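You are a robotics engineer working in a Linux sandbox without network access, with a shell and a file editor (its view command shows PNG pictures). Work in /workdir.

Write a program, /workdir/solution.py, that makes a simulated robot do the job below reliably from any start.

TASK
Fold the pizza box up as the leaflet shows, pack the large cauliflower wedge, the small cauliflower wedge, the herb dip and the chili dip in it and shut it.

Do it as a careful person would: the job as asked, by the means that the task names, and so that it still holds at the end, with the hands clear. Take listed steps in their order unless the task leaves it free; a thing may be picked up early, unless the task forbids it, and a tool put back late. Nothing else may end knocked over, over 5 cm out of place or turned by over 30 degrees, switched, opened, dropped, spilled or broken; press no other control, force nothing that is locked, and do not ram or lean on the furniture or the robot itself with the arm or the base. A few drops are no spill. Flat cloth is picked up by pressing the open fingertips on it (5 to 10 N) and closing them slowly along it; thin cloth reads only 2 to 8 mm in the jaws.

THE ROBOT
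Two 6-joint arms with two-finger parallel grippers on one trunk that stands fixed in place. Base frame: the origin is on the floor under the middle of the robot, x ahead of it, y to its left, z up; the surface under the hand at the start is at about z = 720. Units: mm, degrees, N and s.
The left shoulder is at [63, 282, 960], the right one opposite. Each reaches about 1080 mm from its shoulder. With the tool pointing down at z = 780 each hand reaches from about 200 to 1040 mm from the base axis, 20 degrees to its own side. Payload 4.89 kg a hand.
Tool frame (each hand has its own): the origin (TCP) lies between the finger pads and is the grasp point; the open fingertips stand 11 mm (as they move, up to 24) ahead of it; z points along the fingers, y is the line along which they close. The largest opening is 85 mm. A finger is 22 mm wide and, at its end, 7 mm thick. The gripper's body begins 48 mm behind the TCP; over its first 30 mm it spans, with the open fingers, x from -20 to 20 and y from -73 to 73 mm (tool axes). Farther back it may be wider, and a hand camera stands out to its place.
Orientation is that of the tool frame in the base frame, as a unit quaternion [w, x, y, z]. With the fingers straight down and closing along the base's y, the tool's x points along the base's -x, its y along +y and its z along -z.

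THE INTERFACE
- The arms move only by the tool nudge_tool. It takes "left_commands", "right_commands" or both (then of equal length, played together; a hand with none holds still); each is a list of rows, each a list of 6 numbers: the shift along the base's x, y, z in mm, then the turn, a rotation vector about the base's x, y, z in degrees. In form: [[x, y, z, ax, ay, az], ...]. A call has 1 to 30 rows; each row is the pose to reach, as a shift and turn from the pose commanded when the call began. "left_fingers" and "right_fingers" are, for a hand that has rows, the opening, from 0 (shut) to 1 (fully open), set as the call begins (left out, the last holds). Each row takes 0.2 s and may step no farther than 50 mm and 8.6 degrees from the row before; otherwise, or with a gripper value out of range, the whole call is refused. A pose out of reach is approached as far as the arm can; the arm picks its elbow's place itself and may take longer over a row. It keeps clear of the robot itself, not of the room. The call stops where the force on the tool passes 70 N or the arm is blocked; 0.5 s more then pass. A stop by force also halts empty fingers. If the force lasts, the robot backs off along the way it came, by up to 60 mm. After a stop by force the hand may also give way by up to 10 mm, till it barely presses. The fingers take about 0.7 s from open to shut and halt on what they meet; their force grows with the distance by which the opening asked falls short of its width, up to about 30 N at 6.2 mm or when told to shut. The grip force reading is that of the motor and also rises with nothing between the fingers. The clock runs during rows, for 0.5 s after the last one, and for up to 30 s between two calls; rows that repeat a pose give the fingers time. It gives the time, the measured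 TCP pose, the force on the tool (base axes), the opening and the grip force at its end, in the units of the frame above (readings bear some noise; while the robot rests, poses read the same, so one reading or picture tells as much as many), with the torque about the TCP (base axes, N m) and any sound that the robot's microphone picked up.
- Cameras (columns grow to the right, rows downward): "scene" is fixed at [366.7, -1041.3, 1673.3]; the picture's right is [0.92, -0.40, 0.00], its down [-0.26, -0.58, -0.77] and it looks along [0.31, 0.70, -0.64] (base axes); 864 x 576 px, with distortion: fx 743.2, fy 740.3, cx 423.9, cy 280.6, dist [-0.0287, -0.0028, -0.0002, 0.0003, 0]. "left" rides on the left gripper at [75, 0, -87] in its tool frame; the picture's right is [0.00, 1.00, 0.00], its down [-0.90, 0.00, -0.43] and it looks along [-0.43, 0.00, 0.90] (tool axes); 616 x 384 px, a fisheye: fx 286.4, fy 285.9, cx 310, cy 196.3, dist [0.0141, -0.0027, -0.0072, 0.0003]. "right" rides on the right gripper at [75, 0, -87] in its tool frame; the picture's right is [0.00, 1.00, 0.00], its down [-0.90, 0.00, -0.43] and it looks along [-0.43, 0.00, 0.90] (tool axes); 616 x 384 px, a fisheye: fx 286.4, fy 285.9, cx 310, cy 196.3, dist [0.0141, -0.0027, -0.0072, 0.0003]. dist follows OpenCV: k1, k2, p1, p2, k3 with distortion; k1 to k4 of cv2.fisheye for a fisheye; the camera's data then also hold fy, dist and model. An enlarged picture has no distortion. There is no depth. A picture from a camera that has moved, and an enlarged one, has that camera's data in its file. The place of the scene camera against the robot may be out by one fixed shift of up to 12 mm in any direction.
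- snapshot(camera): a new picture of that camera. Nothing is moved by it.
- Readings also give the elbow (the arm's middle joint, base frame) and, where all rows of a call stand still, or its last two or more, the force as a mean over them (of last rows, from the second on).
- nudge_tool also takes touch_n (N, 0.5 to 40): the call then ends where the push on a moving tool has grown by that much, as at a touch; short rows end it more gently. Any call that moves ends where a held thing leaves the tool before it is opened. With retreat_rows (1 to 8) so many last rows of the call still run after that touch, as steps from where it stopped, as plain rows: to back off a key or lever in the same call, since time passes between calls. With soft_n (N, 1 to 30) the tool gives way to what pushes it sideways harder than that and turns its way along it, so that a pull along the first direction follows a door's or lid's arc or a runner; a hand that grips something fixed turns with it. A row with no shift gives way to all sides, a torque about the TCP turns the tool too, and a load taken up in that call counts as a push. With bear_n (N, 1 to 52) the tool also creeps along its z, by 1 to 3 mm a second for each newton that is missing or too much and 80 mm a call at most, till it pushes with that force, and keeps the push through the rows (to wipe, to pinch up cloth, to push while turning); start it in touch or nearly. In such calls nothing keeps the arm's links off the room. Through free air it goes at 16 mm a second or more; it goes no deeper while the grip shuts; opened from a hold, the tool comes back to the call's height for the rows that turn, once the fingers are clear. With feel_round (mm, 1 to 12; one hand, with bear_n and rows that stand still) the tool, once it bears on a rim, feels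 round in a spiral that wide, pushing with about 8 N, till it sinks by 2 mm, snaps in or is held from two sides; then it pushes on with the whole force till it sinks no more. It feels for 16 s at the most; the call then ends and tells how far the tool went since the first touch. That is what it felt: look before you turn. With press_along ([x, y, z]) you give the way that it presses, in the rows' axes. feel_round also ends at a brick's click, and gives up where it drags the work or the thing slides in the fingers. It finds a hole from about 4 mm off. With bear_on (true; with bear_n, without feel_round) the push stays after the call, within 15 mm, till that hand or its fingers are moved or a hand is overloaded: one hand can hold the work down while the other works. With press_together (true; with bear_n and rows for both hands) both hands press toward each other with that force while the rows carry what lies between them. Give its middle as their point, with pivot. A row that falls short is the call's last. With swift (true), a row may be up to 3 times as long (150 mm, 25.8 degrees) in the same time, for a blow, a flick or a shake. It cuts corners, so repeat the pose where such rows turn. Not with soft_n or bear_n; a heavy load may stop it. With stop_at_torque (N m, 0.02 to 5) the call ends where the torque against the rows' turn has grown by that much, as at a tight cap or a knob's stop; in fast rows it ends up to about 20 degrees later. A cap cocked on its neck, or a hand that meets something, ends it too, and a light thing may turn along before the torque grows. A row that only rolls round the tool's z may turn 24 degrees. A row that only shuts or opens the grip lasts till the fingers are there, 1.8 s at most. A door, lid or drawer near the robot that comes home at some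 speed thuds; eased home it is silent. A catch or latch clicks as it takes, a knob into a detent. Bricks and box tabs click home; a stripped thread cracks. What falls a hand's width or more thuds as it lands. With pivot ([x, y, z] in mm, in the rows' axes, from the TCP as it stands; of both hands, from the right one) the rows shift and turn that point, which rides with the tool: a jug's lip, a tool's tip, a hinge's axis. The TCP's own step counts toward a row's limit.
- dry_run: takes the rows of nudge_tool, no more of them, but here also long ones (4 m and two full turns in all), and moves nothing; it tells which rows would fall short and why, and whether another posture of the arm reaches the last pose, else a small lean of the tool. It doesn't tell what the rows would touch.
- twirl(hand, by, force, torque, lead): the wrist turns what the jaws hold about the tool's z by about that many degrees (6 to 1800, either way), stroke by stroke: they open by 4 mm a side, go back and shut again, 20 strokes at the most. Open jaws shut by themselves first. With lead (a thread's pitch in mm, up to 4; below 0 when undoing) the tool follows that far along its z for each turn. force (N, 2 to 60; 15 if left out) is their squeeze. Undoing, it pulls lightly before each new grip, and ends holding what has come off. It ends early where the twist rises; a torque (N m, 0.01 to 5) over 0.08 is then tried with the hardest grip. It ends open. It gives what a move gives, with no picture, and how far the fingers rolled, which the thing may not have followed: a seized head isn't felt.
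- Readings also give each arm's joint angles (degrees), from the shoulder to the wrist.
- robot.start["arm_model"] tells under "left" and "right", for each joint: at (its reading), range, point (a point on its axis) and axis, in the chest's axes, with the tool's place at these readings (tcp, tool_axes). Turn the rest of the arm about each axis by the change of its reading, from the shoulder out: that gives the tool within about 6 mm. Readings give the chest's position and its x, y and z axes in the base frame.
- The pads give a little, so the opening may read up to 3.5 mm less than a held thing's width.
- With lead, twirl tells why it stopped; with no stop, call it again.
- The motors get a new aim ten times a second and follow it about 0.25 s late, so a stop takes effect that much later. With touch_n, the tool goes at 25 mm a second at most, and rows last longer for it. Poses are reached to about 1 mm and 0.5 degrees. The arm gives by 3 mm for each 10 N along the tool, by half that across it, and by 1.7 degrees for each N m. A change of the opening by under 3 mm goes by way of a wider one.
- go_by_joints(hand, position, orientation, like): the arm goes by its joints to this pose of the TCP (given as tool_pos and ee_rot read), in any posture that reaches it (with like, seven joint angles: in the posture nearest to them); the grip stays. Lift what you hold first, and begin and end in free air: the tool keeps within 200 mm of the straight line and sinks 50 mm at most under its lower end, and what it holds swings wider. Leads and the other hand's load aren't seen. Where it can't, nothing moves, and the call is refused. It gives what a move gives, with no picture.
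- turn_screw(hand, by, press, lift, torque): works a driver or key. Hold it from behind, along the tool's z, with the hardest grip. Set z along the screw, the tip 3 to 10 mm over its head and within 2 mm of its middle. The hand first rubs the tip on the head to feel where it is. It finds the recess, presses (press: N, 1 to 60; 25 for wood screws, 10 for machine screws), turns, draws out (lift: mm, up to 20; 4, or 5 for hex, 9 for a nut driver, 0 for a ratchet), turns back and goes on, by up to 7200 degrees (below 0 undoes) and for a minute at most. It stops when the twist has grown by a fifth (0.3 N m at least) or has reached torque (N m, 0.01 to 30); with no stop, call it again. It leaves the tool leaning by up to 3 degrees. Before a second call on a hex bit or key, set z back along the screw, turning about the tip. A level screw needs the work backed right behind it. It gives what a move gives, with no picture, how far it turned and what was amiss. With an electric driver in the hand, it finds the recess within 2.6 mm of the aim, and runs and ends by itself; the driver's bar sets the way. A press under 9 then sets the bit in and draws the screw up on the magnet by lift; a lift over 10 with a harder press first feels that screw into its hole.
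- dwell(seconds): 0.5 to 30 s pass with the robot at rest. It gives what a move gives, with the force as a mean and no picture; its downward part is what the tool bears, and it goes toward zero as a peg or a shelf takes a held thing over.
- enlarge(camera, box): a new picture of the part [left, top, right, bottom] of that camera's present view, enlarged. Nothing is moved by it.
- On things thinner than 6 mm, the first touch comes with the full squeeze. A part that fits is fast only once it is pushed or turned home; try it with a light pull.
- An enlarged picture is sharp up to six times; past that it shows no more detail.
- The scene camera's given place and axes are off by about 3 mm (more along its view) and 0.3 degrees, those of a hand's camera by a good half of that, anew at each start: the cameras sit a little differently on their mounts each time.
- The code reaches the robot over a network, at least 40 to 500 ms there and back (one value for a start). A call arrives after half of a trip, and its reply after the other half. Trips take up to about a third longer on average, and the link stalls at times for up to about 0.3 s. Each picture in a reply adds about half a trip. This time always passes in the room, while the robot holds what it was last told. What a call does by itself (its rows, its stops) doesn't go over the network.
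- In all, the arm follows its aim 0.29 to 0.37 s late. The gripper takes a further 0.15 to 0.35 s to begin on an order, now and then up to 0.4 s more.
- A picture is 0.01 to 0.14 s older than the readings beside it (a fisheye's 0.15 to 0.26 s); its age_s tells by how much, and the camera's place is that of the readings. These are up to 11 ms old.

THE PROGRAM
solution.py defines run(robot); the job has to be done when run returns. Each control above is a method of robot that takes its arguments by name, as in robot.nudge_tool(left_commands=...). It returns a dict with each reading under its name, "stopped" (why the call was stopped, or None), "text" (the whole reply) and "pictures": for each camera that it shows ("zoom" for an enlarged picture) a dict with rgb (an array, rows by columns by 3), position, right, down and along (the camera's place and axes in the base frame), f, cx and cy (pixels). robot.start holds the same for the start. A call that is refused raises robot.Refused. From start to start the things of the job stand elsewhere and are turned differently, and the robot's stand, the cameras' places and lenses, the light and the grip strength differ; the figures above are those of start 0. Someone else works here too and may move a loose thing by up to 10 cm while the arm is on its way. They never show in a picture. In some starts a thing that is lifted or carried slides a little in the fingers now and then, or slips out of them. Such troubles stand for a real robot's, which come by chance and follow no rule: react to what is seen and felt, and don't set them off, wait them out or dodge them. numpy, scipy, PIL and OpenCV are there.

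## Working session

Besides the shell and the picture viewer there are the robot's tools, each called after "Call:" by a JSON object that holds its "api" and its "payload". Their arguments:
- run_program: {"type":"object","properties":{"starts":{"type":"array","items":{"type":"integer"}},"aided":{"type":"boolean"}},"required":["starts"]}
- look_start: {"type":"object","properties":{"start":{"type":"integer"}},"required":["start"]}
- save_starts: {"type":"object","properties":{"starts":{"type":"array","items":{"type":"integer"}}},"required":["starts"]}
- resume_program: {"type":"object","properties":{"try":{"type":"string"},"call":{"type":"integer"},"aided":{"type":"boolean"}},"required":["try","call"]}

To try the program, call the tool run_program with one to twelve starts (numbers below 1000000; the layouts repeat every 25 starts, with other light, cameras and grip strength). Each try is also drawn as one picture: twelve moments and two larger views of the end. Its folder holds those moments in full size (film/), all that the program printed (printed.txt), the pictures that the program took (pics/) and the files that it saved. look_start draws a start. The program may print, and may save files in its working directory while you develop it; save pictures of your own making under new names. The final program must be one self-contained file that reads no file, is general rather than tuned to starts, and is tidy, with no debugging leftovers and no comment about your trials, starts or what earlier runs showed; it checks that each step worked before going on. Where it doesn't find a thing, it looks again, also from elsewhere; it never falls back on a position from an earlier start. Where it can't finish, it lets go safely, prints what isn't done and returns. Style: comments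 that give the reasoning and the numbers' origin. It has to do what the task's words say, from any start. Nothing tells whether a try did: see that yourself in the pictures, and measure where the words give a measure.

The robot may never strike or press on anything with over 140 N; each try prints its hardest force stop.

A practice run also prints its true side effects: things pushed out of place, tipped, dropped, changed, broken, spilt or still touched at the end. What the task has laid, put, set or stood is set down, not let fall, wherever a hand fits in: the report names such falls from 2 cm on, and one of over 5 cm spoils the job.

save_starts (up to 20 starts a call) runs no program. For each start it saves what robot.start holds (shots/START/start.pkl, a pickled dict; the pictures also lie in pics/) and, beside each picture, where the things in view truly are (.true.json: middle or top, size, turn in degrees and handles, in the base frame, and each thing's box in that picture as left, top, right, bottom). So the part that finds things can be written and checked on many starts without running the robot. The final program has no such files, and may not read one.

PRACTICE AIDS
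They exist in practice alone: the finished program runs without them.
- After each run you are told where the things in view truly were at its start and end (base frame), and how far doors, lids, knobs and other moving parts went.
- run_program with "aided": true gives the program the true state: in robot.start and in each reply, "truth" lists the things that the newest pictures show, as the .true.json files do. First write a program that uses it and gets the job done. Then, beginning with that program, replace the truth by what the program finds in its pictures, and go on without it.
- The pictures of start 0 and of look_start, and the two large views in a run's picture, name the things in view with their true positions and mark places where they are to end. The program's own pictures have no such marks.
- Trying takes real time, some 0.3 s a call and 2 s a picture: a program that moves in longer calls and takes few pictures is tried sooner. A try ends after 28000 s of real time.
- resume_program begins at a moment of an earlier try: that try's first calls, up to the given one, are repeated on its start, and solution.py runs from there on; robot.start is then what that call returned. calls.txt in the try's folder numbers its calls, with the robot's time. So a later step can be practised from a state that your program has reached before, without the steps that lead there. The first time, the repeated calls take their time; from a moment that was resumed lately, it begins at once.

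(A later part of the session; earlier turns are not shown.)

Call:
{"api": "run_program", "payload": {"starts": [31,32,33,34,35,36,50,51,52,53], "aided": true}}

```text
start 31: the program ran to its end; ended at 731 s after 338 calls; force stops 0; side effects: none; picture: runs/060_start31/film.png
truly, at the start (base frame, mm): pizza box middle [736.0, -89.0, 721.0], turned 173.0 degrees; large cauliflower wedge middle [830.0, 229.0, 734.0], turned -89.0 degrees; pizza box inside top [736.0, -91.0, 723.0], turned 173.0 degrees; small cauliflower wedge middle [918.0, 229.0, 734.0], turned 91.0 degrees; herb dip middle [734.0, 267.0, 734.0], turned -89.0 degrees; chili dip middle [736.0, 185.0, 734.0], turned -89.0 degrees; door lever middle [489.0, 622.0, 1021.0], turned to -0.0 degrees (shut 0.0, open 40.0); pizza box right side middle [607.0, -74.0, 721.0], turned to -0.0 degrees (shut 90.0, open 0.0); pizza box right back ear middle [592.0, -206.0, 721.0], turned to 0.0 degrees (shut 90.0, open 0.0); pizza box back wall middle [720.0, -223.0, 721.0], turned to -0.0 degrees (shut 90.0, open 0.0); pizza box right front ear middle [623.0, 57.0, 721.0], turned to -0.0 degrees (shut 90.0, open 0.0); pizza box right lid wing middle [586.0, -341.0, 721.0], turned to 0.0 degrees (shut 90.0, open 0.0); pizza box front wall middle [751.0, 44.0, 721.0], turned to -0.0 degrees (shut 90.0, open 0.0); pizza box lid middle [705.0, -351.0, 721.0], turned to 0.0 degrees (shut 90.0, open 0.0); pizza box left side middle [864.0, -104.0, 721.0], turned to 0.0 degrees (shut 90.0, open 0.0); pizza box left back ear middle [848.0, -236.0, 721.0], turned to 0.0 degrees (shut 90.0, open 0.0)
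truly, at the end (base frame, mm): pizza box wall top middle [717.0, -21.0, 776.0], turned to 93.3 degrees (shut 90.0, open 0.0); pizza box lid flap middle [717.0, -29.0, 752.0], turned to 87.1 degrees (shut 90.0, open 0.0); pizza box front wall middle [717.0, -17.0, 749.0], turned to 89.5 degrees (shut 90.0, open 0.0); pizza box inner wall middle [717.0, -24.0, 749.0], turned to 85.9 degrees (shut 90.0, open 0.0); pizza box back wall middle [712.0, -232.0, 749.0], turned to 87.7 degrees (shut 90.0, open 0.0); pizza box lid middle [714.0, -131.0, 776.0], turned to 92.7 degrees (shut 90.0, open 0.0); pizza box left lid wing middle [810.0, -130.0, 754.0], turned to 93.6 degrees (shut 90.0, open 0.0); pizza box right back ear middle [640.0, -226.0, 749.0], turned to 89.5 degrees (shut 90.0, open 0.0); pizza box left side middle [816.0, -127.0, 749.0], turned to 89.7 degrees (shut 90.0, open 0.0); pizza box right lid wing middle [618.0, -125.0, 754.0], turned to 92.5 degrees (shut 90.0, open 0.0); pizza box right side middle [613.0, -122.0, 749.0], turned to 89.7 degrees (shut 90.0, open 0.0); small sheet pan middle [825.0, 228.0, 725.0], turned -89.0 degrees; pizza box leaflet middle [1114.0, -197.0, 853.0], turned -93.0 degrees
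truly, parts that move: door lever turns from 0 (shut) to 40 (open) degrees: -0 at the start, -0 to -0 on the way, -0 at the end; pizza box right side turns from 90 (shut) to 0 (open) degrees: -0 at the start, -0 to 146.8 on the way, 89.7 at the end; pizza box right back ear turns from 90 (shut) to 0 (open) degrees: 0 at the start, -27.9 to 147.5 on the way, 89.5 at the end; pizza box back wall turns from 90 (shut) to 0 (open) degrees: -0 at the start, -1.6 to 90.5 on the way, 87.7 at the end; pizza box right front ear turns from 90 (shut) to 0 (open) degrees: -0 at the start, -27.9 to 147.4 on the way, 89.6 at the end; pizza box right lid wing turns from 90 (shut) to 0 (open) degrees: 0 at the start, 0 to 157.2 on the way, 92.5 at the end; pizza box front wall turns from 90 (shut) to 0 (open) degrees: -0 at the start, -0.1 to 90.5 on the way, 89.5 at the end; pizza box lid turns from 90 (shut) to 0 (open) degrees: 0 at the start, -0.2 to 92.7 on the way, 92.7 at the end
ok

start 32: the program ran to its end; ended at 773 s after 339 calls; force stops 0; side effects: none; picture: runs/060_start32/film.png
truly, at the start (base frame, mm): pizza box middle [800.0, -81.0, 721.0], turned 164.0 degrees; large cauliflower wedge middle [888.0, 281.0, 734.0], turned -76.0 degrees; pizza box inside top [799.0, -83.0, 723.0], turned 164.0 degrees; small cauliflower wedge middle [974.0, 300.0, 734.0], turned 104.0 degrees; herb dip middle [786.0, 297.0, 734.0], turned -76.0 degrees; chili dip middle [805.0, 218.0, 734.0], turned -76.0 degrees; pizza box right back ear middle [640.0, -174.0, 721.0], turned to 0.0 degrees (shut 90.0, open 0.0); door lever middle [539.0, 622.0, 1021.0], turned to -0.0 degrees (shut 0.0, open 40.0); pizza box right lid wing middle [613.0, -306.0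, 721.0], turned to 0.0 degrees (shut 90.0, open 0.0); pizza box back wall middle [764.0, -210.0, 721.0], turned to -0.0 degrees (shut 90.0, open 0.0); pizza box right side middle [675.0, -46.0, 721.0], turned to 0.0 degrees (shut 90.0, open 0.0); pizza box lid middle [729.0, -335.0, 721.0], turned to 0.0 degrees (shut 90.0, open 0.0); pizza box lid flap middle [696.0, -455.0, 721.0], turned to 0.0 degrees (shut 90.0, open 0.0); pizza box left back ear middle [888.0, -243.0, 721.0], turned to 0.0 degrees (shut 90.0, open 0.0); pizza box left lid wing middle [843.0, -370.0, 721.0], turned to 0.0 degrees (shut 90.0, open 0.0); door middle [250.0, 622.0, 999.0], turned to 0.0 degrees (shut 0.0, open 100.0)
truly, at the end (base frame, mm): pizza box wall top middle [737.0, -3.0, 776.0], turned to 94.4 degrees (shut 90.0, open 0.0); pizza box lid flap middle [736.0, -12.0, 752.0], turned to 87.2 degrees (shut 90.0, open 0.0); pizza box front wall middle [737.0, 0.0, 749.0], turned to 89.5 degrees (shut 90.0, open 0.0); pizza box inner wall middle [736.0, -7.0, 749.0], turned to 84.8 degrees (shut 90.0, open 0.0); pizza box back wall middle [727.0, -214.0, 749.0], turned to 87.7 degrees (shut 90.0, open 0.0); pizza box lid middle [732.0, -114.0, 776.0], turned to 92.6 degrees (shut 90.0, open 0.0); pizza box left lid wing middle [827.0, -114.0, 754.0], turned to 95.3 degrees (shut 90.0, open 0.0); pizza box left side middle [834.0, -111.0, 749.0], turned to 89.7 degrees (shut 90.0, open 0.0); pizza box right lid wing middle [636.0, -106.0, 754.0], turned to 92.9 degrees (shut 90.0, open 0.0); pizza box right side middle [631.0, -102.0, 749.0], turned to 89.7 degrees (shut 90.0, open 0.0); small sheet pan middle [883.0, 279.0, 725.0], turned -76.0 degrees
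truly, parts that move: pizza box right back ear turns from 90 (shut) to 0 (open) degrees: 0 at the start, -30.2 to 147 on the way, 89.5 at the end; door lever turns from 0 (shut) to 40 (open) degrees: -0 at the start, -0 to -0 on the way, -0 at the end; pizza box right lid wing turns from 90 (shut) to 0 (open) degrees: 0 at the start, 0 to 157.5 on the way, 92.9 at the end; pizza box back wall turns from 90 (shut) to 0 (open) degrees: -0 at the start, -1.4 to 90.5 on the way, 87.7 at the end; pizza box right side turns from 90 (shut) to 0 (open) degrees: 0 at the start, 0 to 147.5 on the way, 89.7 at the end; pizza box lid turns from 90 (shut) to 0 (open) degrees: 0 at the start, -0.2 to 92.6 on the way, 92.6 at the end; pizza box lid flap turns from 90 (shut) to 0 (open) degrees: 0 at the start, 0 to 106.2 on the way, 87.2 at the end; pizza box left back ear turns from 90 (shut) to 0 (open) degrees: 0 at the start, -27.9 to 144.7 on the way, 89.5 at the end
ok

start 33: the program ran to its end; ended at 819 s after 340 calls; force stops 0; side effects: none; picture: runs/060_start33/film.png
truly, at the start (base frame, mm): pizza box middle [807.0, 50.0, 721.0], turned 164.0 degrees; large cauliflower wedge middle [875.0, 363.0, 734.0], turned 87.0 degrees; pizza box inside top [807.0, 48.0, 723.0], turned 164.0 degrees; small cauliflower wedge middle [787.0, 369.0, 734.0], turned -93.0 degrees; herb dip middle [968.0, 319.0, 734.0], turned 87.0 degrees; chili dip middle [972.0, 400.0, 734.0], turned 87.0 degrees; pizza box right back ear middle [647.0, -42.0, 721.0], turned to 0.0 degrees (shut 90.0, open 0.0); pizza box right lid wing middle [620.0, -174.0, 721.0], turned to 0.0 degrees (shut 90.0, open 0.0); door lever middle [539.0, 722.0, 1021.0], turned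 to -0.0 degrees (shut 0.0, open 40.0); pizza box back wall middle [771.0, -79.0, 721.0], turned to -0.0 degrees (shut 90.0, open 0.0); pizza box lid middle [735.0, -203.0, 721.0], turned to 0.0 degrees (shut 90.0, open 0.0); pizza box right side middle [683.0, 85.0, 721.0], turned to 0.0 degrees (shut 90.0, open 0.0); door middle [250.0, 722.0, 999.0], turned to 0.0 degrees (shut 0.0, open 100.0); pizza box lid flap middle [701.0, -323.0, 721.0], turned to 0.0 degrees (shut 90.0, open 0.0); pizza box left lid wing middle [849.0, -240.0, 721.0], turned to 0.0 degrees (shut 90.0, open 0.0); pizza box left back ear middle [895.0, -113.0, 721.0], turned to 0.0 degrees (shut 90.0, open 0.0)
truly, at the end (base frame, mm): pizza box middle [725.0, -64.0, 721.0], turned 179.0 degrees; pizza box wall top middle [727.0, 39.0, 776.0], turned to 93.4 degrees (shut 90.0, open 0.0); pizza box lid flap middle [727.0, 31.0, 752.0], turned to 87.1 degrees (shut 90.0, open 0.0); pizza box front wall middle [727.0, 42.0, 749.0], turned to 89.5 degrees (shut 90.0, open 0.0); pizza box inner wall middle [727.0, 35.0, 749.0], turned to 85.9 degrees (shut 90.0, open 0.0); pizza box back wall middle [724.0, -172.0, 749.0], turned to 87.7 degrees (shut 90.0, open 0.0); pizza box lid middle [725.0, -71.0, 776.0], turned to 92.7 degrees (shut 90.0, open 0.0); pizza box left lid wing middle [821.0, -69.0, 754.0], turned to 94.3 degrees (shut 90.0, open 0.0); pizza box left side middle [827.0, -66.0, 749.0], turned to 89.6 degrees (shut 90.0, open 0.0); pizza box right lid wing middle [630.0, -67.0, 754.0], turned to 94.2 degrees (shut 90.0, open 0.0); pizza box right side middle [624.0, -63.0, 749.0], turned to 89.6 degrees (shut 90.0, open 0.0); small sheet pan middle [880.0, 364.0, 725.0],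 turned 87.0 degrees; pizza box leaflet middle [1155.0, -61.0, 853.0], turned -95.0 degrees
truly, parts that move: pizza box right back ear turns from 90 (shut) to 0 (open) degrees: 0 at the start, -27.9 to 146 on the way, 89.5 at the end; pizza box right lid wing turns from 90 (shut) to 0 (open) degrees: 0 at the start, 0 to 159.8 on the way, 94.2 at the end; door lever turns from 0 (shut) to 40 (open) degrees: -0 at the start, -0 to -0 on the way, -0 at the end; pizza box back wall turns from 90 (shut) to 0 (open) degrees: -0 at the start, -2.3 to 90.5 on the way, 87.7 at the end; pizza box lid turns from 90 (shut) to 0 (open) degrees: 0 at the start, -0.2 to 92.7 on the way, 92.7 at the end; pizza box right side turns from 90 (shut) to 0 (open) degrees: 0 at the start, 0 to 146.9 on the way, 89.6 at the end; door turns from 0 (shut) to 100 (open) degrees: 0 at the start, 0 to 0 on the way, 0 at the end; pizza box lid flap turns from 90 (shut) to 0 (open) degrees: 0 at the start, 0 to 106.2 on the way, 87.1 at the end
ok

start 34: the program ran to its end; ended at 798 s after 359 calls; force stops 0; side effects: none; picture: runs/060_start34/film.png
truly, at the start (base frame, mm): pizza box middle [789.0, -66.0, 721.0], turned 180.0 degrees; large cauliflower wedge middle [777.0, 268.0, 734.0], turned -93.0 degrees; pizza box inside top [789.0, -67.0, 723.0], turned 180.0 degrees; small cauliflower wedge middle [864.0, 261.0, 734.0], turned 87.0 degrees; herb dip middle [684.0, 312.0, 734.0], turned -93.0 degrees; chili dip middle [680.0, 230.0, 734.0], turned -93.0 degrees; door lever middle [489.0, 672.0, 1021.0], turned to -0.0 degrees (shut 0.0, open 40.0); small sheet pan middle [772.0, 267.0, 725.0], turned -93.0 degrees; pizza box right back ear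 middle [660.0, -198.0, 721.0], turned to 0.0 degrees (shut 90.0, open 0.0); pizza box right side middle [660.0, -66.0, 721.0], turned to 0.0 degrees (shut 90.0, open 0.0); pizza box right lid wing middle [670.0, -333.0, 721.0], turned to 0.0 degrees (shut 90.0, open 0.0); pizza box right front ear middle [660.0, 67.0, 721.0], turned to -0.0 degrees (shut 90.0, open 0.0); pizza box back wall middle [789.0, -200.0, 721.0], turned to -0.0 degrees (shut 90.0, open 0.0); pizza box inner wall middle [789.0, 130.0, 721.0], turned to 0.0 degrees (shut 90.0, open 0.0)
truly, at the end (base frame, mm): pizza box wall top middle [709.0, 13.0, 776.0], turned to 93.7 degrees (shut 90.0, open 0.0); pizza box lid flap middle [709.0, 4.0, 752.0], turned to 87.2 degrees (shut 90.0, open 0.0); pizza box front wall middle [709.0, 16.0, 749.0], turned to 89.5 degrees (shut 90.0, open 0.0); pizza box inner wall middle [709.0, 9.0, 749.0], turned to 85.6 degrees (shut 90.0, open 0.0); pizza box back wall middle [709.0, -199.0, 749.0], turned to 87.7 degrees (shut 90.0, open 0.0); pizza box lid middle [709.0, -98.0, 776.0], turned to 92.5 degrees (shut 90.0, open 0.0); pizza box left side middle [811.0, -91.0, 749.0], turned to 89.6 degrees (shut 90.0, open 0.0); pizza box right lid wing middle [613.0, -94.0, 754.0], turned to 93.0 degrees (shut 90.0, open 0.0); pizza box right side middle [607.0, -91.0, 749.0], turned to 89.6 degrees (shut 90.0, open 0.0); small sheet pan middle [772.0, 267.0, 725.0], turned -93.0 degrees; pizza box leaflet middle [1166.0, -196.0, 853.0], turned -87.0 degrees
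truly, parts that move: door lever turns from 0 (shut) to 40 (open) degrees: -0 at the start, -0 to -0 on the way, -0 at the end; pizza box right back ear turns from 90 (shut) to 0 (open) degrees: 0 at the start, -26.5 to 146.2 on the way, 89.5 at the end; pizza box right side turns from 90 (shut) to 0 (open) degrees: 0 at the start, 0 to 145.9 on the way, 89.6 at the end; pizza box right lid wing turns from 90 (shut) to 0 (open) degrees: 0 at the start, 0 to 157.8 on the way, 93 at the end; pizza box right front ear turns from 90 (shut) to 0 (open) degrees: -0 at the start, -26.6 to 146.6 on the way, 89.6 at the end; pizza box back wall turns from 90 (shut) to 0 (open) degrees: -0 at the start, -1.8 to 90.5 on the way, 87.7 at the end; pizza box inner wall turns from 90 (shut) to 0 (open) degrees: 0 at the start, 0 to 107.6 on the way, 85.6 at the end; pizza box wall top turns from 90 (shut) to 0 (open) degrees: -0 at the start, -0 to 97 on the way, 93.7 at the end
ok

start 35: the program ran to its end; ended at 859 s after 356 calls; force stops 0; side effects: none; picture: runs/060_start35/film.png
truly, at the start (base frame, mm): pizza box middle [738.0, -92.0, 721.0], turned -170.0 degrees; large cauliflower wedge middle [829.0, 286.0, 734.0], turned -71.0 degrees; pizza box inside top [738.0, -94.0, 723.0], turned -170.0 degrees; small cauliflower wedge middle [913.0, 312.0, 734.0], turned 109.0 degrees; herb dip middle [726.0, 294.0, 734.0], turned -71.0 degrees; chili dip middle [752.0, 216.0, 734.0], turned -71.0 degrees; pizza box right side middle [611.0, -115.0, 721.0], turned to 0.0 degrees (shut 90.0, open 0.0); pizza box right back ear middle [635.0, -246.0, 721.0], turned to 0.0 degrees (shut 90.0, open 0.0); pizza box back wall middle [762.0,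 -224.0, 721.0], turned to -0.0 degrees (shut 90.0, open 0.0); pizza box right front ear middle [587.0, 15.0, 721.0], turned to -0.0 degrees (shut 90.0, open 0.0); pizza box front wall middle [714.0, 40.0, 721.0], turned to -0.0 degrees (shut 90.0, open 0.0); pizza box wall top middle [708.0, 70.0, 721.0], turned to -0.0 degrees (shut 90.0, open 0.0); pizza box left side middle [865.0, -69.0, 721.0], turned to 0.0 degrees (shut 90.0, open 0.0); pizza box inner wall middle [703.0, 100.0, 721.0], turned to 0.0 degrees (shut 90.0, open 0.0); pizza box right lid wing middle [670.0, -376.0, 721.0], turned to 0.0 degrees (shut 90.0, open 0.0); pizza box left back ear middle [889.0, -199.0, 721.0], turned to 0.0 degrees (shut 90.0, open 0.0)
truly, at the end (base frame, mm): pizza box inside top [706.0, -120.0, 723.0], turned -180.0 degrees; pizza box wall top middle [706.0, -15.0, 776.0], turned to 93.3 degrees (shut 90.0, open 0.0); pizza box lid flap middle [706.0, -23.0, 752.0], turned to 87.1 degrees (shut 90.0, open 0.0); pizza box front wall middle [706.0, -12.0, 749.0], turned to 89.5 degrees (shut 90.0, open 0.0); pizza box inner wall middle [706.0, -19.0, 749.0], turned to 85.9 degrees (shut 90.0, open 0.0); pizza box back wall middle [707.0, -226.0, 749.0], turned to 87.7 degrees (shut 90.0, open 0.0); pizza box lid middle [706.0, -125.0, 776.0], turned to 92.7 degrees (shut 90.0, open 0.0); pizza box left lid wing middle [802.0, -121.0, 754.0], turned to 94.0 degrees (shut 90.0, open 0.0); pizza box left side middle [808.0, -118.0, 749.0], turned to 89.6 degrees (shut 90.0, open 0.0); pizza box right lid wing middle [611.0, -122.0, 754.0], turned to 93.2 degrees (shut 90.0, open 0.0); pizza box right side middle [605.0, -119.0, 749.0], turned to 89.6 degrees (shut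 90.0, open 0.0); small sheet pan middle [825.0, 284.0, 725.0], turned -71.0 degrees; pizza box leaflet middle [1103.0, -150.0, 853.0], turned -77.0 degrees
truly, parts that move: pizza box right side turns from 90 (shut) to 0 (open) degrees: 0 at the start, 0 to 146.6 on the way, 89.6 at the end; pizza box right back ear turns from 90 (shut) to 0 (open) degrees: 0 at the start, -27.9 to 147.5 on the way, 89.5 at the end; pizza box back wall turns from 90 (shut) to 0 (open) degrees: -0 at the start, -2 to 90.5 on the way, 87.7 at the end; pizza box right front ear turns from 90 (shut) to 0 (open) degrees: -0 at the start, -27.9 to 147.1 on the way, 89.6 at the end; pizza box front wall turns from 90 (shut) to 0 (open) degrees: -0 at the start, -0.1 to 90.5 on the way, 89.5 at the end; pizza box wall top turns from 90 (shut) to 0 (open) degrees: -0 at the start, -0 to 97.3 on the way, 93.3 at the end; pizza box left side turns from 90 (shut) to 0 (open) degrees: 0 at the start, 0 to 148.6 on the way, 89.6 at the end; pizza box inner wall turns from 90 (shut) to 0 (open) degrees: 0 at the start, 0 to 109 on the way, 85.9 at the end
ok

start 36: the program ran to its end; ended at 892 s after 445 calls; force stops 0; side effects: none; picture: runs/060_start36/film.png
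truly, at the start (base frame, mm): pizza box middle [819.0, -53.0, 721.0], turned 169.0 degrees; large cauliflower wedge middle [825.0, 292.0, 734.0], turned -96.0 degrees; pizza box inside top [819.0, -54.0, 723.0], turned 169.0 degrees; small cauliflower wedge middle [912.0, 280.0, 734.0], turned 84.0 degrees; herb dip middle [735.0, 342.0, 734.0], turned -96.0 degrees; chili dip middle [726.0, 261.0, 734.0], turned -96.0 degrees; pizza box right back ear middle [667.0, -158.0, 721.0], turned to 0.0 degrees (shut 90.0, open 0.0); pizza box right front ear middle [718.0, 102.0, 721.0], turned to -0.0 degrees (shut 90.0, open 0.0); pizza box right side middle [692.0, -28.0, 721.0], turned to 0.0 degrees (shut 90.0, open 0.0); small sheet pan middle [820.0, 291.0, 725.0], turned -96.0 degrees; pizza box right lid wing middle [651.0, -292.0, 721.0], turned to 0.0 degrees (shut 90.0, open 0.0); pizza box back wall middle [793.0, -184.0, 721.0], turned to -0.0 degrees (shut 90.0, open 0.0); pizza box inner wall middle [856.0, 139.0, 721.0], turned to 0.0 degrees (shut 90.0, open 0.0); pizza box lid middle [768.0, -311.0, 721.0], turned to 0.0 degrees (shut 90.0, open 0.0); pizza box wall top middle [851.0, 109.0, 721.0], turned to -0.0 degrees (shut 90.0, open 0.0); pizza box front wall middle [845.0, 79.0, 721.0], turned to -0.0 degrees (shut 90.0, open 0.0)
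truly, at the end (base frame, mm): pizza box wall top middle [716.0, 21.0, 776.0], turned to 93.4 degrees (shut 90.0, open 0.0); pizza box lid flap middle [716.0, 12.0, 752.0], turned to 87.2 degrees (shut 90.0, open 0.0); pizza box front wall middle [716.0, 24.0, 749.0], turned to 89.5 degrees (shut 90.0, open 0.0); pizza box inner wall middle [716.0, 17.0, 749.0], turned to 85.8 degrees (shut 90.0, open 0.0); pizza box back wall middle [710.0, -190.0, 749.0], turned to 87.7 degrees (shut 90.0, open 0.0); pizza box lid middle [713.0, -90.0, 776.0], turned to 92.6 degrees (shut 90.0, open 0.0); pizza box left lid wing middle [809.0, -89.0, 754.0], turned to 93.3 degrees (shut 90.0, open 0.0); pizza box left side middle [815.0, -85.0, 749.0], turned to 89.6 degrees (shut 90.0, open 0.0); pizza box right back ear middle [638.0, -184.0, 749.0], turned to 89.5 degrees (shut 90.0, open 0.0); pizza box right lid wing middle [618.0, -84.0, 754.0], turned to 94.5 degrees (shut 90.0, open 0.0); pizza box right side middle [612.0, -80.0, 749.0], turned to 89.6 degrees (shut 90.0, open 0.0); small sheet pan middle [820.0, 291.0, 725.0], turned -96.0 degrees; pizza box leaflet middle [1106.0, -188.0, 853.0], turned -106.0 degrees
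truly, parts that move: pizza box right back ear turns from 90 (shut) to 0 (open) degrees: 0 at the start, -24.2 to 146.5 on the way, 89.5 at the end; pizza box right front ear turns from 90 (shut) to 0 (open) degrees: -0 at the start, -24.3 to 146.9 on the way, 89.6 at the end; pizza box right side turns from 90 (shut) to 0 (open) degrees: 0 at the start, 0 to 145.1 on the way, 89.6 at the end; pizza box right lid wing turns from 90 (shut) to 0 (open) degrees: 0 at the start, 0 to 160.7 on the way, 94.5 at the end; pizza box back wall turns from 90 (shut) to 0 (open) degrees: -0 at the start, -0.9 to 90.5 on the way, 87.7 at the end; pizza box inner wall turns from 90 (shut) to 0 (open) degrees: 0 at the start, 0 to 109.3 on the way, 85.8 at the end; pizza box lid turns from 90 (shut) to 0 (open) degrees: 0 at the start, -0.2 to 92.6 on the way, 92.6 at the end; pizza box wall top turns from 90 (shut) to 0 (open) degrees: -0 at the start, -0 to 97.2 on the way, 93.4 at the end
Could not lay the blank out: the box does not slide to its working place.
Could not lay the blank out: the box does not slide to its working place.
ok

start 50: the program ran to its end; ended at 894 s after 346 calls; force stops 0; side effects: none; picture: runs/060_start50/film.png
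truly, at the start (base frame, mm): pizza box middle [728.0, -59.0, 721.0], turned 179.0 degrees; large cauliflower wedge middle [940.0, 280.0, 734.0], turned -74.0 degrees; pizza box inside top [728.0, -61.0, 723.0], turned 179.0 degrees; small cauliflower wedge middle [1025.0, 302.0, 734.0], turned 106.0 degrees; herb dip middle [837.0, 293.0, 734.0], turned -74.0 degrees; chili dip middle [859.0, 214.0, 734.0], turned -74.0 degrees; pizza box right back ear middle [598.0, -190.0, 721.0], turned to 0.0 degrees (shut 90.0, open 0.0); pizza box back wall middle [727.0, -193.0, 721.0], turned to -0.0 degrees (shut 90.0, open 0.0); pizza box right side middle [599.0, -58.0, 721.0], turned to 0.0 degrees (shut 90.0, open 0.0); door lever middle [439.0, 622.0, 1021.0], turned to -0.0 degrees (shut 0.0, open 40.0); pizza box right lid wing middle [606.0, -325.0, 721.0], turned to 0.0 degrees (shut 90.0, open 0.0); pizza box lid middle [725.0, -322.0, 721.0], turned to 0.0 degrees (shut 90.0, open 0.0); pizza box left back ear middle [856.0, -193.0, 721.0], turned to 0.0 degrees (shut 90.0, open 0.0); pizza box left side middle [857.0, -60.0, 721.0], turned to 0.0 degrees (shut 90.0, open 0.0); pizza box right front ear middle [600.0, 75.0, 721.0], turned to -0.0 degrees (shut 90.0, open 0.0); pizza box front wall middle [729.0, 75.0, 721.0], turned to -0.0 degrees (shut 90.0, open 0.0)
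truly, at the end (base frame, mm): pizza box middle [660.0, -87.0, 721.0], turned 180.0 degrees; pizza box inside top [660.0, -89.0, 723.0], turned 180.0 degrees; pizza box wall top middle [661.0, 17.0, 776.0], turned to 94.4 degrees (shut 90.0, open 0.0); pizza box lid flap middle [661.0, 8.0, 751.0], turned to 87.0 degrees (shut 90.0, open 0.0); pizza box front wall middle [661.0, 20.0, 749.0], turned to 89.5 degrees (shut 90.0, open 0.0); pizza box inner wall middle [661.0, 13.0, 749.0], turned to 84.9 degrees (shut 90.0, open 0.0); pizza box back wall middle [659.0, -195.0, 749.0], turned to 87.8 degrees (shut 90.0, open 0.0); pizza box lid middle [660.0, -94.0, 775.0], turned to 92.8 degrees (shut 90.0, open 0.0); pizza box left lid wing middle [755.0, -91.0, 754.0], turned to 95.1 degrees (shut 90.0, open 0.0); pizza box right front ear middle [588.0, 17.0, 749.0], turned to 89.6 degrees (shut 90.0, open 0.0); pizza box left side middle [761.0, -88.0, 749.0], turned to 89.7 degrees (shut 90.0, open 0.0); pizza box right lid wing middle [564.0, -90.0, 754.0], turned to 93.4 degrees (shut 90.0, open 0.0); pizza box right side middle [558.0, -86.0, 749.0], turned to 89.7 degrees (shut 90.0, open 0.0); pizza box leaflet middle [1021.0, -321.0, 853.0], turned -93.0 degrees; small sheet pan middle [936.0, 278.0, 725.0], turned -74.0 degrees
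truly, parts that move: pizza box right back ear turns from 90 (shut) to 0 (open) degrees: 0 at the start, -28.3 to 147.2 on the way, 89.5 at the end; pizza box back wall turns from 90 (shut) to 0 (open) degrees: -0 at the start, -1.7 to 90.5 on the way, 87.8 at the end; pizza box right side turns from 90 (shut) to 0 (open) degrees: 0 at the start, 0 to 147.1 on the way, 89.7 at the end; door lever turns from 0 (shut) to 40 (open) degrees: -0 at the start, -0 to -0 on the way, -0 at the end; pizza box right lid wing turns from 90 (shut) to 0 (open) degrees: 0 at the start, 0 to 157.8 on the way, 93.4 at the end; pizza box lid turns from 90 (shut) to 0 (open) degrees: 0 at the start, -0.2 to 92.8 on the way, 92.8 at the end; pizza box left back ear turns from 90 (shut) to 0 (open) degrees: 0 at the start, -43.3 to 145.7 on the way, 89.5 at the end; pizza box left side turns from 90 (shut) to 0 (open) degrees: 0 at the start, 0 to 150.7 on the way, 89.7 at the end
ok

start 51: the program ran to its end; ended at 469 s after 191 calls; force stops 3, the hardest at 70 N; side effects: none; picture: runs/060_start51/film.png
truly, at the start (base frame, mm): pizza box middle [736.0, -64.0, 721.0], turned 175.0 degrees; large cauliflower wedge middle [775.0, 293.0, 734.0], turned -76.0 degrees; pizza box inside top [736.0, -66.0, 723.0], turned 175.0 degrees; small cauliflower wedge middle [861.0, 312.0, 734.0], turned 104.0 degrees; herb dip middle [673.0, 309.0, 734.0], turned -76.0 degrees; chili dip middle [693.0, 229.0, 734.0], turned -76.0 degrees; door lever middle [489.0, 622.0, 1021.0], turned to -0.0 degrees (shut 0.0, open 40.0); pizza box right back ear middle [596.0, -184.0, 721.0], turned to 0.0 degrees (shut 90.0, open 0.0); pizza box right side middle [608.0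, -52.0, 721.0], turned to -0.0 degrees (shut 90.0, open 0.0); pizza box right lid wing middle [594.0, -319.0, 721.0], turned to 0.0 degrees (shut 90.0, open 0.0); pizza box back wall middle [724.0, -198.0, 721.0], turned to -0.0 degrees (shut 90.0, open 0.0); pizza box lid middle [712.0, -326.0, 721.0], turned to 0.0 degrees (shut 90.0, open 0.0); pizza box right front ear middle [620.0, 80.0, 721.0], turned to -0.0 degrees (shut 90.0, open 0.0); pizza box front wall middle [749.0, 70.0, 721.0], turned to -0.0 degrees (shut 90.0, open 0.0); small sheet pan middle [770.0, 291.0, 725.0], turned -76.0 degrees; pizza box left back ear middle [853.0, -208.0, 721.0], turned to 0.0 degrees (shut 90.0, open 0.0)
truly, at the end (base frame, mm): pizza box middle [714.0, -81.0, 721.0], turned 179.0 degrees; large cauliflower wedge middle [775.0, 293.0, 734.0], turned -76.0 degrees; pizza box inside top [713.0, -83.0, 723.0], turned 179.0 degrees; small cauliflower wedge middle [861.0, 312.0, 734.0], turned 104.0 degrees; herb dip middle [673.0, 309.0, 734.0], turned -76.0 degrees; chili dip middle [693.0, 229.0, 734.0], turned -76.0 degrees; pizza box wall top middle [715.0, 22.0, 776.0], turned to 94.6 degrees (shut 90.0, open 0.0); pizza box inner wall middle [715.0, 18.0, 749.0], turned to 84.6 degrees (shut 90.0, open 0.0); pizza box front wall middle [715.0, 25.0, 749.0], turned to 89.5 degrees (shut 90.0, open 0.0); pizza box lid flap middle [708.0, -469.0, 722.0], turned to 1.3 degrees (shut 90.0, open 0.0); pizza box left front ear middle [787.0, 21.0, 749.0], turned to 89.6 degrees (shut 90.0, open 0.0); pizza box right side middle [612.0, -80.0, 749.0], turned to 89.8 degrees (shut 90.0, open 0.0); pizza box left side middle [815.0, -83.0, 749.0], turned to 89.8 degrees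 (shut 90.0, open 0.0); pizza box lid middle [710.0, -345.0, 721.0], turned to -0.0 degrees (shut 90.0, open 0.0); pizza box right back ear middle [640.0, -185.0, 749.0], turned to 86.4 degrees (shut 90.0, open 0.0); pizza box left back ear middle [784.0, -188.0, 749.0], turned to 84.9 degrees (shut 90.0, open 0.0)
truly, parts that move: door lever turns from 0 (shut) to 40 (open) degrees: -0 at the start, -0 to -0 on the way, -0 at the end; pizza box right back ear turns from 90 (shut) to 0 (open) degrees: 0 at the start, -28.8 to 147.5 on the way, 86.4 at the end; pizza box right side turns from 90 (shut) to 0 (open) degrees: -0 at the start, -0 to 147.2 on the way, 89.8 at the end; pizza box right lid wing turns from 90 (shut) to 0 (open) degrees: 0 at the start, 0 to 0.2 on the way, 0.1 at the end; pizza box back wall turns from 90 (shut) to 0 (open) degrees: -0 at the start, -1.6 to 0.4 on the way, 0 at the end; pizza box lid turns from 90 (shut) to 0 (open) degrees: 0 at the start, -0.2 to 0.1 on the way, -0 at the end; pizza box right front ear turns from 90 (shut) to 0 (open) degrees: -0 at the start, -28.9 to 145.3 on the way, 89.6 at the end; pizza box front wall turns from 90 (shut) to 0 (open) degrees: -0 at the start, -0.1 to 90.5 on the way, 89.5 at the end
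Could not raise the back wall: stopped in row 5 (left hand): the force on the tool passed its limit at 70 N (the readings are from after the stop); the commanded pose is now the measured one.
Could not raise the back wall: stopped in row 4 (left hand): the force on the tool passed its limit at 70 N (the readings are from after the stop); the commanded pose is now the measured one.
Could not raise the back wall: stopped in row 4 (left hand): the force on the tool passed its limit at 70 N (the readings are from after the stop); the commanded pose is now the measured one.
FAILED raise the back wall

start 52: the program ran to its end; ended at 770 s after 347 calls; force stops 0; side effects: none; picture: runs/060_start52/film.png
truly, at the start (base frame, mm): pizza box middle [724.0, -69.0, 721.0], turned -180.0 degrees; large cauliflower wedge middle [861.0, 253.0, 734.0], turned 82.0 degrees; pizza box inside top [724.0, -70.0, 723.0], turned -180.0 degrees; small cauliflower wedge middle [774.0, 267.0, 734.0], turned -98.0 degrees; herb dip middle [949.0, 201.0, 734.0], turned 82.0 degrees; chili dip middle [961.0, 282.0, 734.0], turned 82.0 degrees; pizza box right back ear middle [596.0, -202.0, 721.0], turned to 0.0 degrees (shut 90.0, open 0.0); pizza box back wall middle [725.0, -203.0, 721.0], turned to -0.0 degrees (shut 90.0, open 0.0); pizza box right lid wing middle [607.0, -336.0, 721.0], turned to 0.0 degrees (shut 90.0, open 0.0); pizza box lid middle [726.0, -332.0, 721.0], turned to 0.0 degrees (shut 90.0, open 0.0); pizza box right side middle [595.0, -70.0, 721.0], turned to 0.0 degrees (shut 90.0, open 0.0); pizza box left back ear middle [854.0, -200.0, 721.0], turned to 0.0 degrees (shut 90.0, open 0.0); pizza box left lid wing middle [845.0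, -335.0, 721.0], turned to 0.0 degrees (shut 90.0, open 0.0); pizza box lid flap middle [727.0, -456.0, 721.0], turned to 0.0 degrees (shut 90.0, open 0.0); pizza box inner wall middle [723.0, 127.0, 721.0], turned to 0.0 degrees (shut 90.0, open 0.0); pizza box right front ear middle [594.0, 63.0, 721.0], turned to -0.0 degrees (shut 90.0, open 0.0)
truly, at the end (base frame, mm): pizza box wall top middle [663.0, -1.0, 776.0], turned to 93.1 degrees (shut 90.0, open 0.0); pizza box lid flap middle [663.0, -9.0, 752.0], turned to 87.2 degrees (shut 90.0, open 0.0); pizza box front wall middle [663.0, 2.0, 749.0], turned to 89.5 degrees (shut 90.0, open 0.0); pizza box inner wall middle [663.0, -5.0, 749.0], turned to 86.1 degrees (shut 90.0, open 0.0); pizza box back wall middle [665.0, -212.0, 749.0], turned to 87.7 degrees (shut 90.0, open 0.0); pizza box lid middle [664.0, -112.0, 776.0], turned to 92.6 degrees (shut 90.0, open 0.0); pizza box left lid wing middle [759.0, -107.0, 754.0], turned to 95.0 degrees (shut 90.0, open 0.0); pizza box left side middle [765.0, -104.0, 749.0], turned to 89.6 degrees (shut 90.0, open 0.0); pizza box right lid wing middle [568.0, -109.0, 754.0], turned to 93.3 degrees (shut 90.0, open 0.0); pizza box right side middle [562.0, -105.0, 749.0], turned to 89.6 degrees (shut 90.0, open 0.0); small sheet pan middle [866.0, 254.0, 725.0], turned 82.0 degrees; pizza box leaflet middle [1080.0, -145.0, 853.0], turned -83.0 degrees
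truly, parts that move: pizza box right back ear turns from 90 (shut) to 0 (open) degrees: 0 at the start, -26.6 to 143.4 on the way, 89.5 at the end; pizza box back wall turns from 90 (shut) to 0 (open) degrees: -0 at the start, -1.5 to 90.5 on the way, 87.7 at the end; pizza box right lid wing turns from 90 (shut) to 0 (open) degrees: 0 at the start, 0 to 157.9 on the way, 93.3 at the end; pizza box lid turns from 90 (shut) to 0 (open) degrees: 0 at the start, -0.2 to 92.6 on the way, 92.6 at the end; pizza box right side turns from 90 (shut) to 0 (open) degrees: 0 at the start, 0 to 145.9 on the way, 89.6 at the end; pizza box left back ear turns from 90 (shut) to 0 (open) degrees: 0 at the start, -27.9 to 147 on the way, 89.5 at the end; pizza box left lid wing turns from 90 (shut) to 0 (open) degrees: 0 at the start, 0 to 161.8 on the way, 95 at the end; pizza box lid flap turns from 90 (shut) to 0 (open) degrees: 0 at the start, 0 to 104.7 on the way, 87.2 at the end
ok

start 53: the program ran to its end; ended at 765 s after 344 calls; force stops 0; side effects: none; picture: runs/060_start53/film.png
truly, at the start (base frame, mm): pizza box middle [728.0, -89.0, 721.0], turned 177.0 degrees; large cauliflower wedge middle [822.0, 236.0, 734.0], turned -94.0 degrees; pizza box inside top [728.0, -91.0, 723.0], turned 177.0 degrees; small cauliflower wedge middle [910.0, 229.0, 734.0], turned 86.0 degrees; herb dip middle [730.0, 283.0, 734.0], turned -94.0 degrees; chili dip middle [725.0, 201.0, 734.0], turned -94.0 degrees; pizza box right side middle [599.0, -83.0, 721.0], turned to -0.0 degrees (shut 90.0, open 0.0); pizza box right back ear middle [593.0, -215.0, 721.0], turned to 0.0 degrees (shut 90.0, open 0.0); pizza box back wall middle [722.0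, -223.0, 721.0], turned to -0.0 degrees (shut 90.0, open 0.0); door lever middle [489.0, 622.0, 1021.0], turned to -0.0 degrees (shut 0.0, open 40.0); pizza box right front ear middle [606.0, 49.0, 721.0], turned to -0.0 degrees (shut 90.0, open 0.0); pizza box front wall middle [735.0, 45.0, 721.0], turned to -0.0 degrees (shut 90.0, open 0.0); pizza box left side middle [857.0, -95.0, 721.0], turned to 0.0 degrees (shut 90.0, open 0.0); pizza box wall top middle [736.0, 76.0, 721.0], turned to -0.0 degrees (shut 90.0, open 0.0); pizza box left back ear middle [851.0, -228.0, 721.0], turned to 0.0 degrees (shut 90.0, open 0.0); pizza box right lid wing middle [597.0, -350.0, 721.0], turned to 0.0 degrees (shut 90.0, open 0.0)
truly, at the end (base frame, mm): pizza box wall top middle [706.0, -10.0, 776.0], turned to 93.5 degrees (shut 90.0, open 0.0); pizza box lid flap middle [706.0, -18.0, 753.0], turned to 87.3 degrees (shut 90.0, open 0.0); pizza box front wall middle [706.0, -7.0, 749.0], turned to 89.5 degrees (shut 90.0, open 0.0); pizza box inner wall middle [706.0, -14.0, 749.0], turned to 85.7 degrees (shut 90.0, open 0.0); pizza box back wall middle [705.0, -221.0, 749.0], turned to 87.7 degrees (shut 90.0, open 0.0); pizza box lid middle [705.0, -121.0, 776.0], turned to 92.5 degrees (shut 90.0, open 0.0); pizza box left side middle [807.0, -114.0, 749.0], turned to 89.6 degrees (shut 90.0, open 0.0); pizza box right lid wing middle [610.0, -116.0, 754.0], turned to 93.4 degrees (shut 90.0, open 0.0); pizza box right side middle [604.0, -113.0, 749.0], turned to 89.6 degrees (shut 90.0, open 0.0); small sheet pan middle [817.0, 236.0, 725.0], turned -94.0 degrees; pizza box leaflet middle [1159.0, -93.0, 853.0], turned -94.0 degrees
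truly, parts that move: pizza box right side turns from 90 (shut) to 0 (open) degrees: -0 at the start, -0 to 146.8 on the way, 89.6 at the end; pizza box right back ear turns from 90 (shut) to 0 (open) degrees: 0 at the start, -27.9 to 146.5 on the way, 89.5 at the end; pizza box back wall turns from 90 (shut) to 0 (open) degrees: -0 at the start, -2.5 to 90.5 on the way, 87.7 at the end; door lever turns from 0 (shut) to 40 (open) degrees: -0 at the start, -0 to -0 on the way, -0 at the end; pizza box right front ear turns from 90 (shut) to 0 (open) degrees: -0 at the start, -27.9 to 148.1 on the way, 89.6 at the end; pizza box front wall turns from 90 (shut) to 0 (open) degrees: -0 at the start, -0 to 90.5 on the way, 89.5 at the end; pizza box left side turns from 90 (shut) to 0 (open) degrees: 0 at the start, 0 to 147.5 on the way, 89.6 at the end; pizza box wall top turns from 90 (shut) to 0 (open) degrees: -0 at the start, -0 to 97.2 on the way, 93.5 at the end
ok
```

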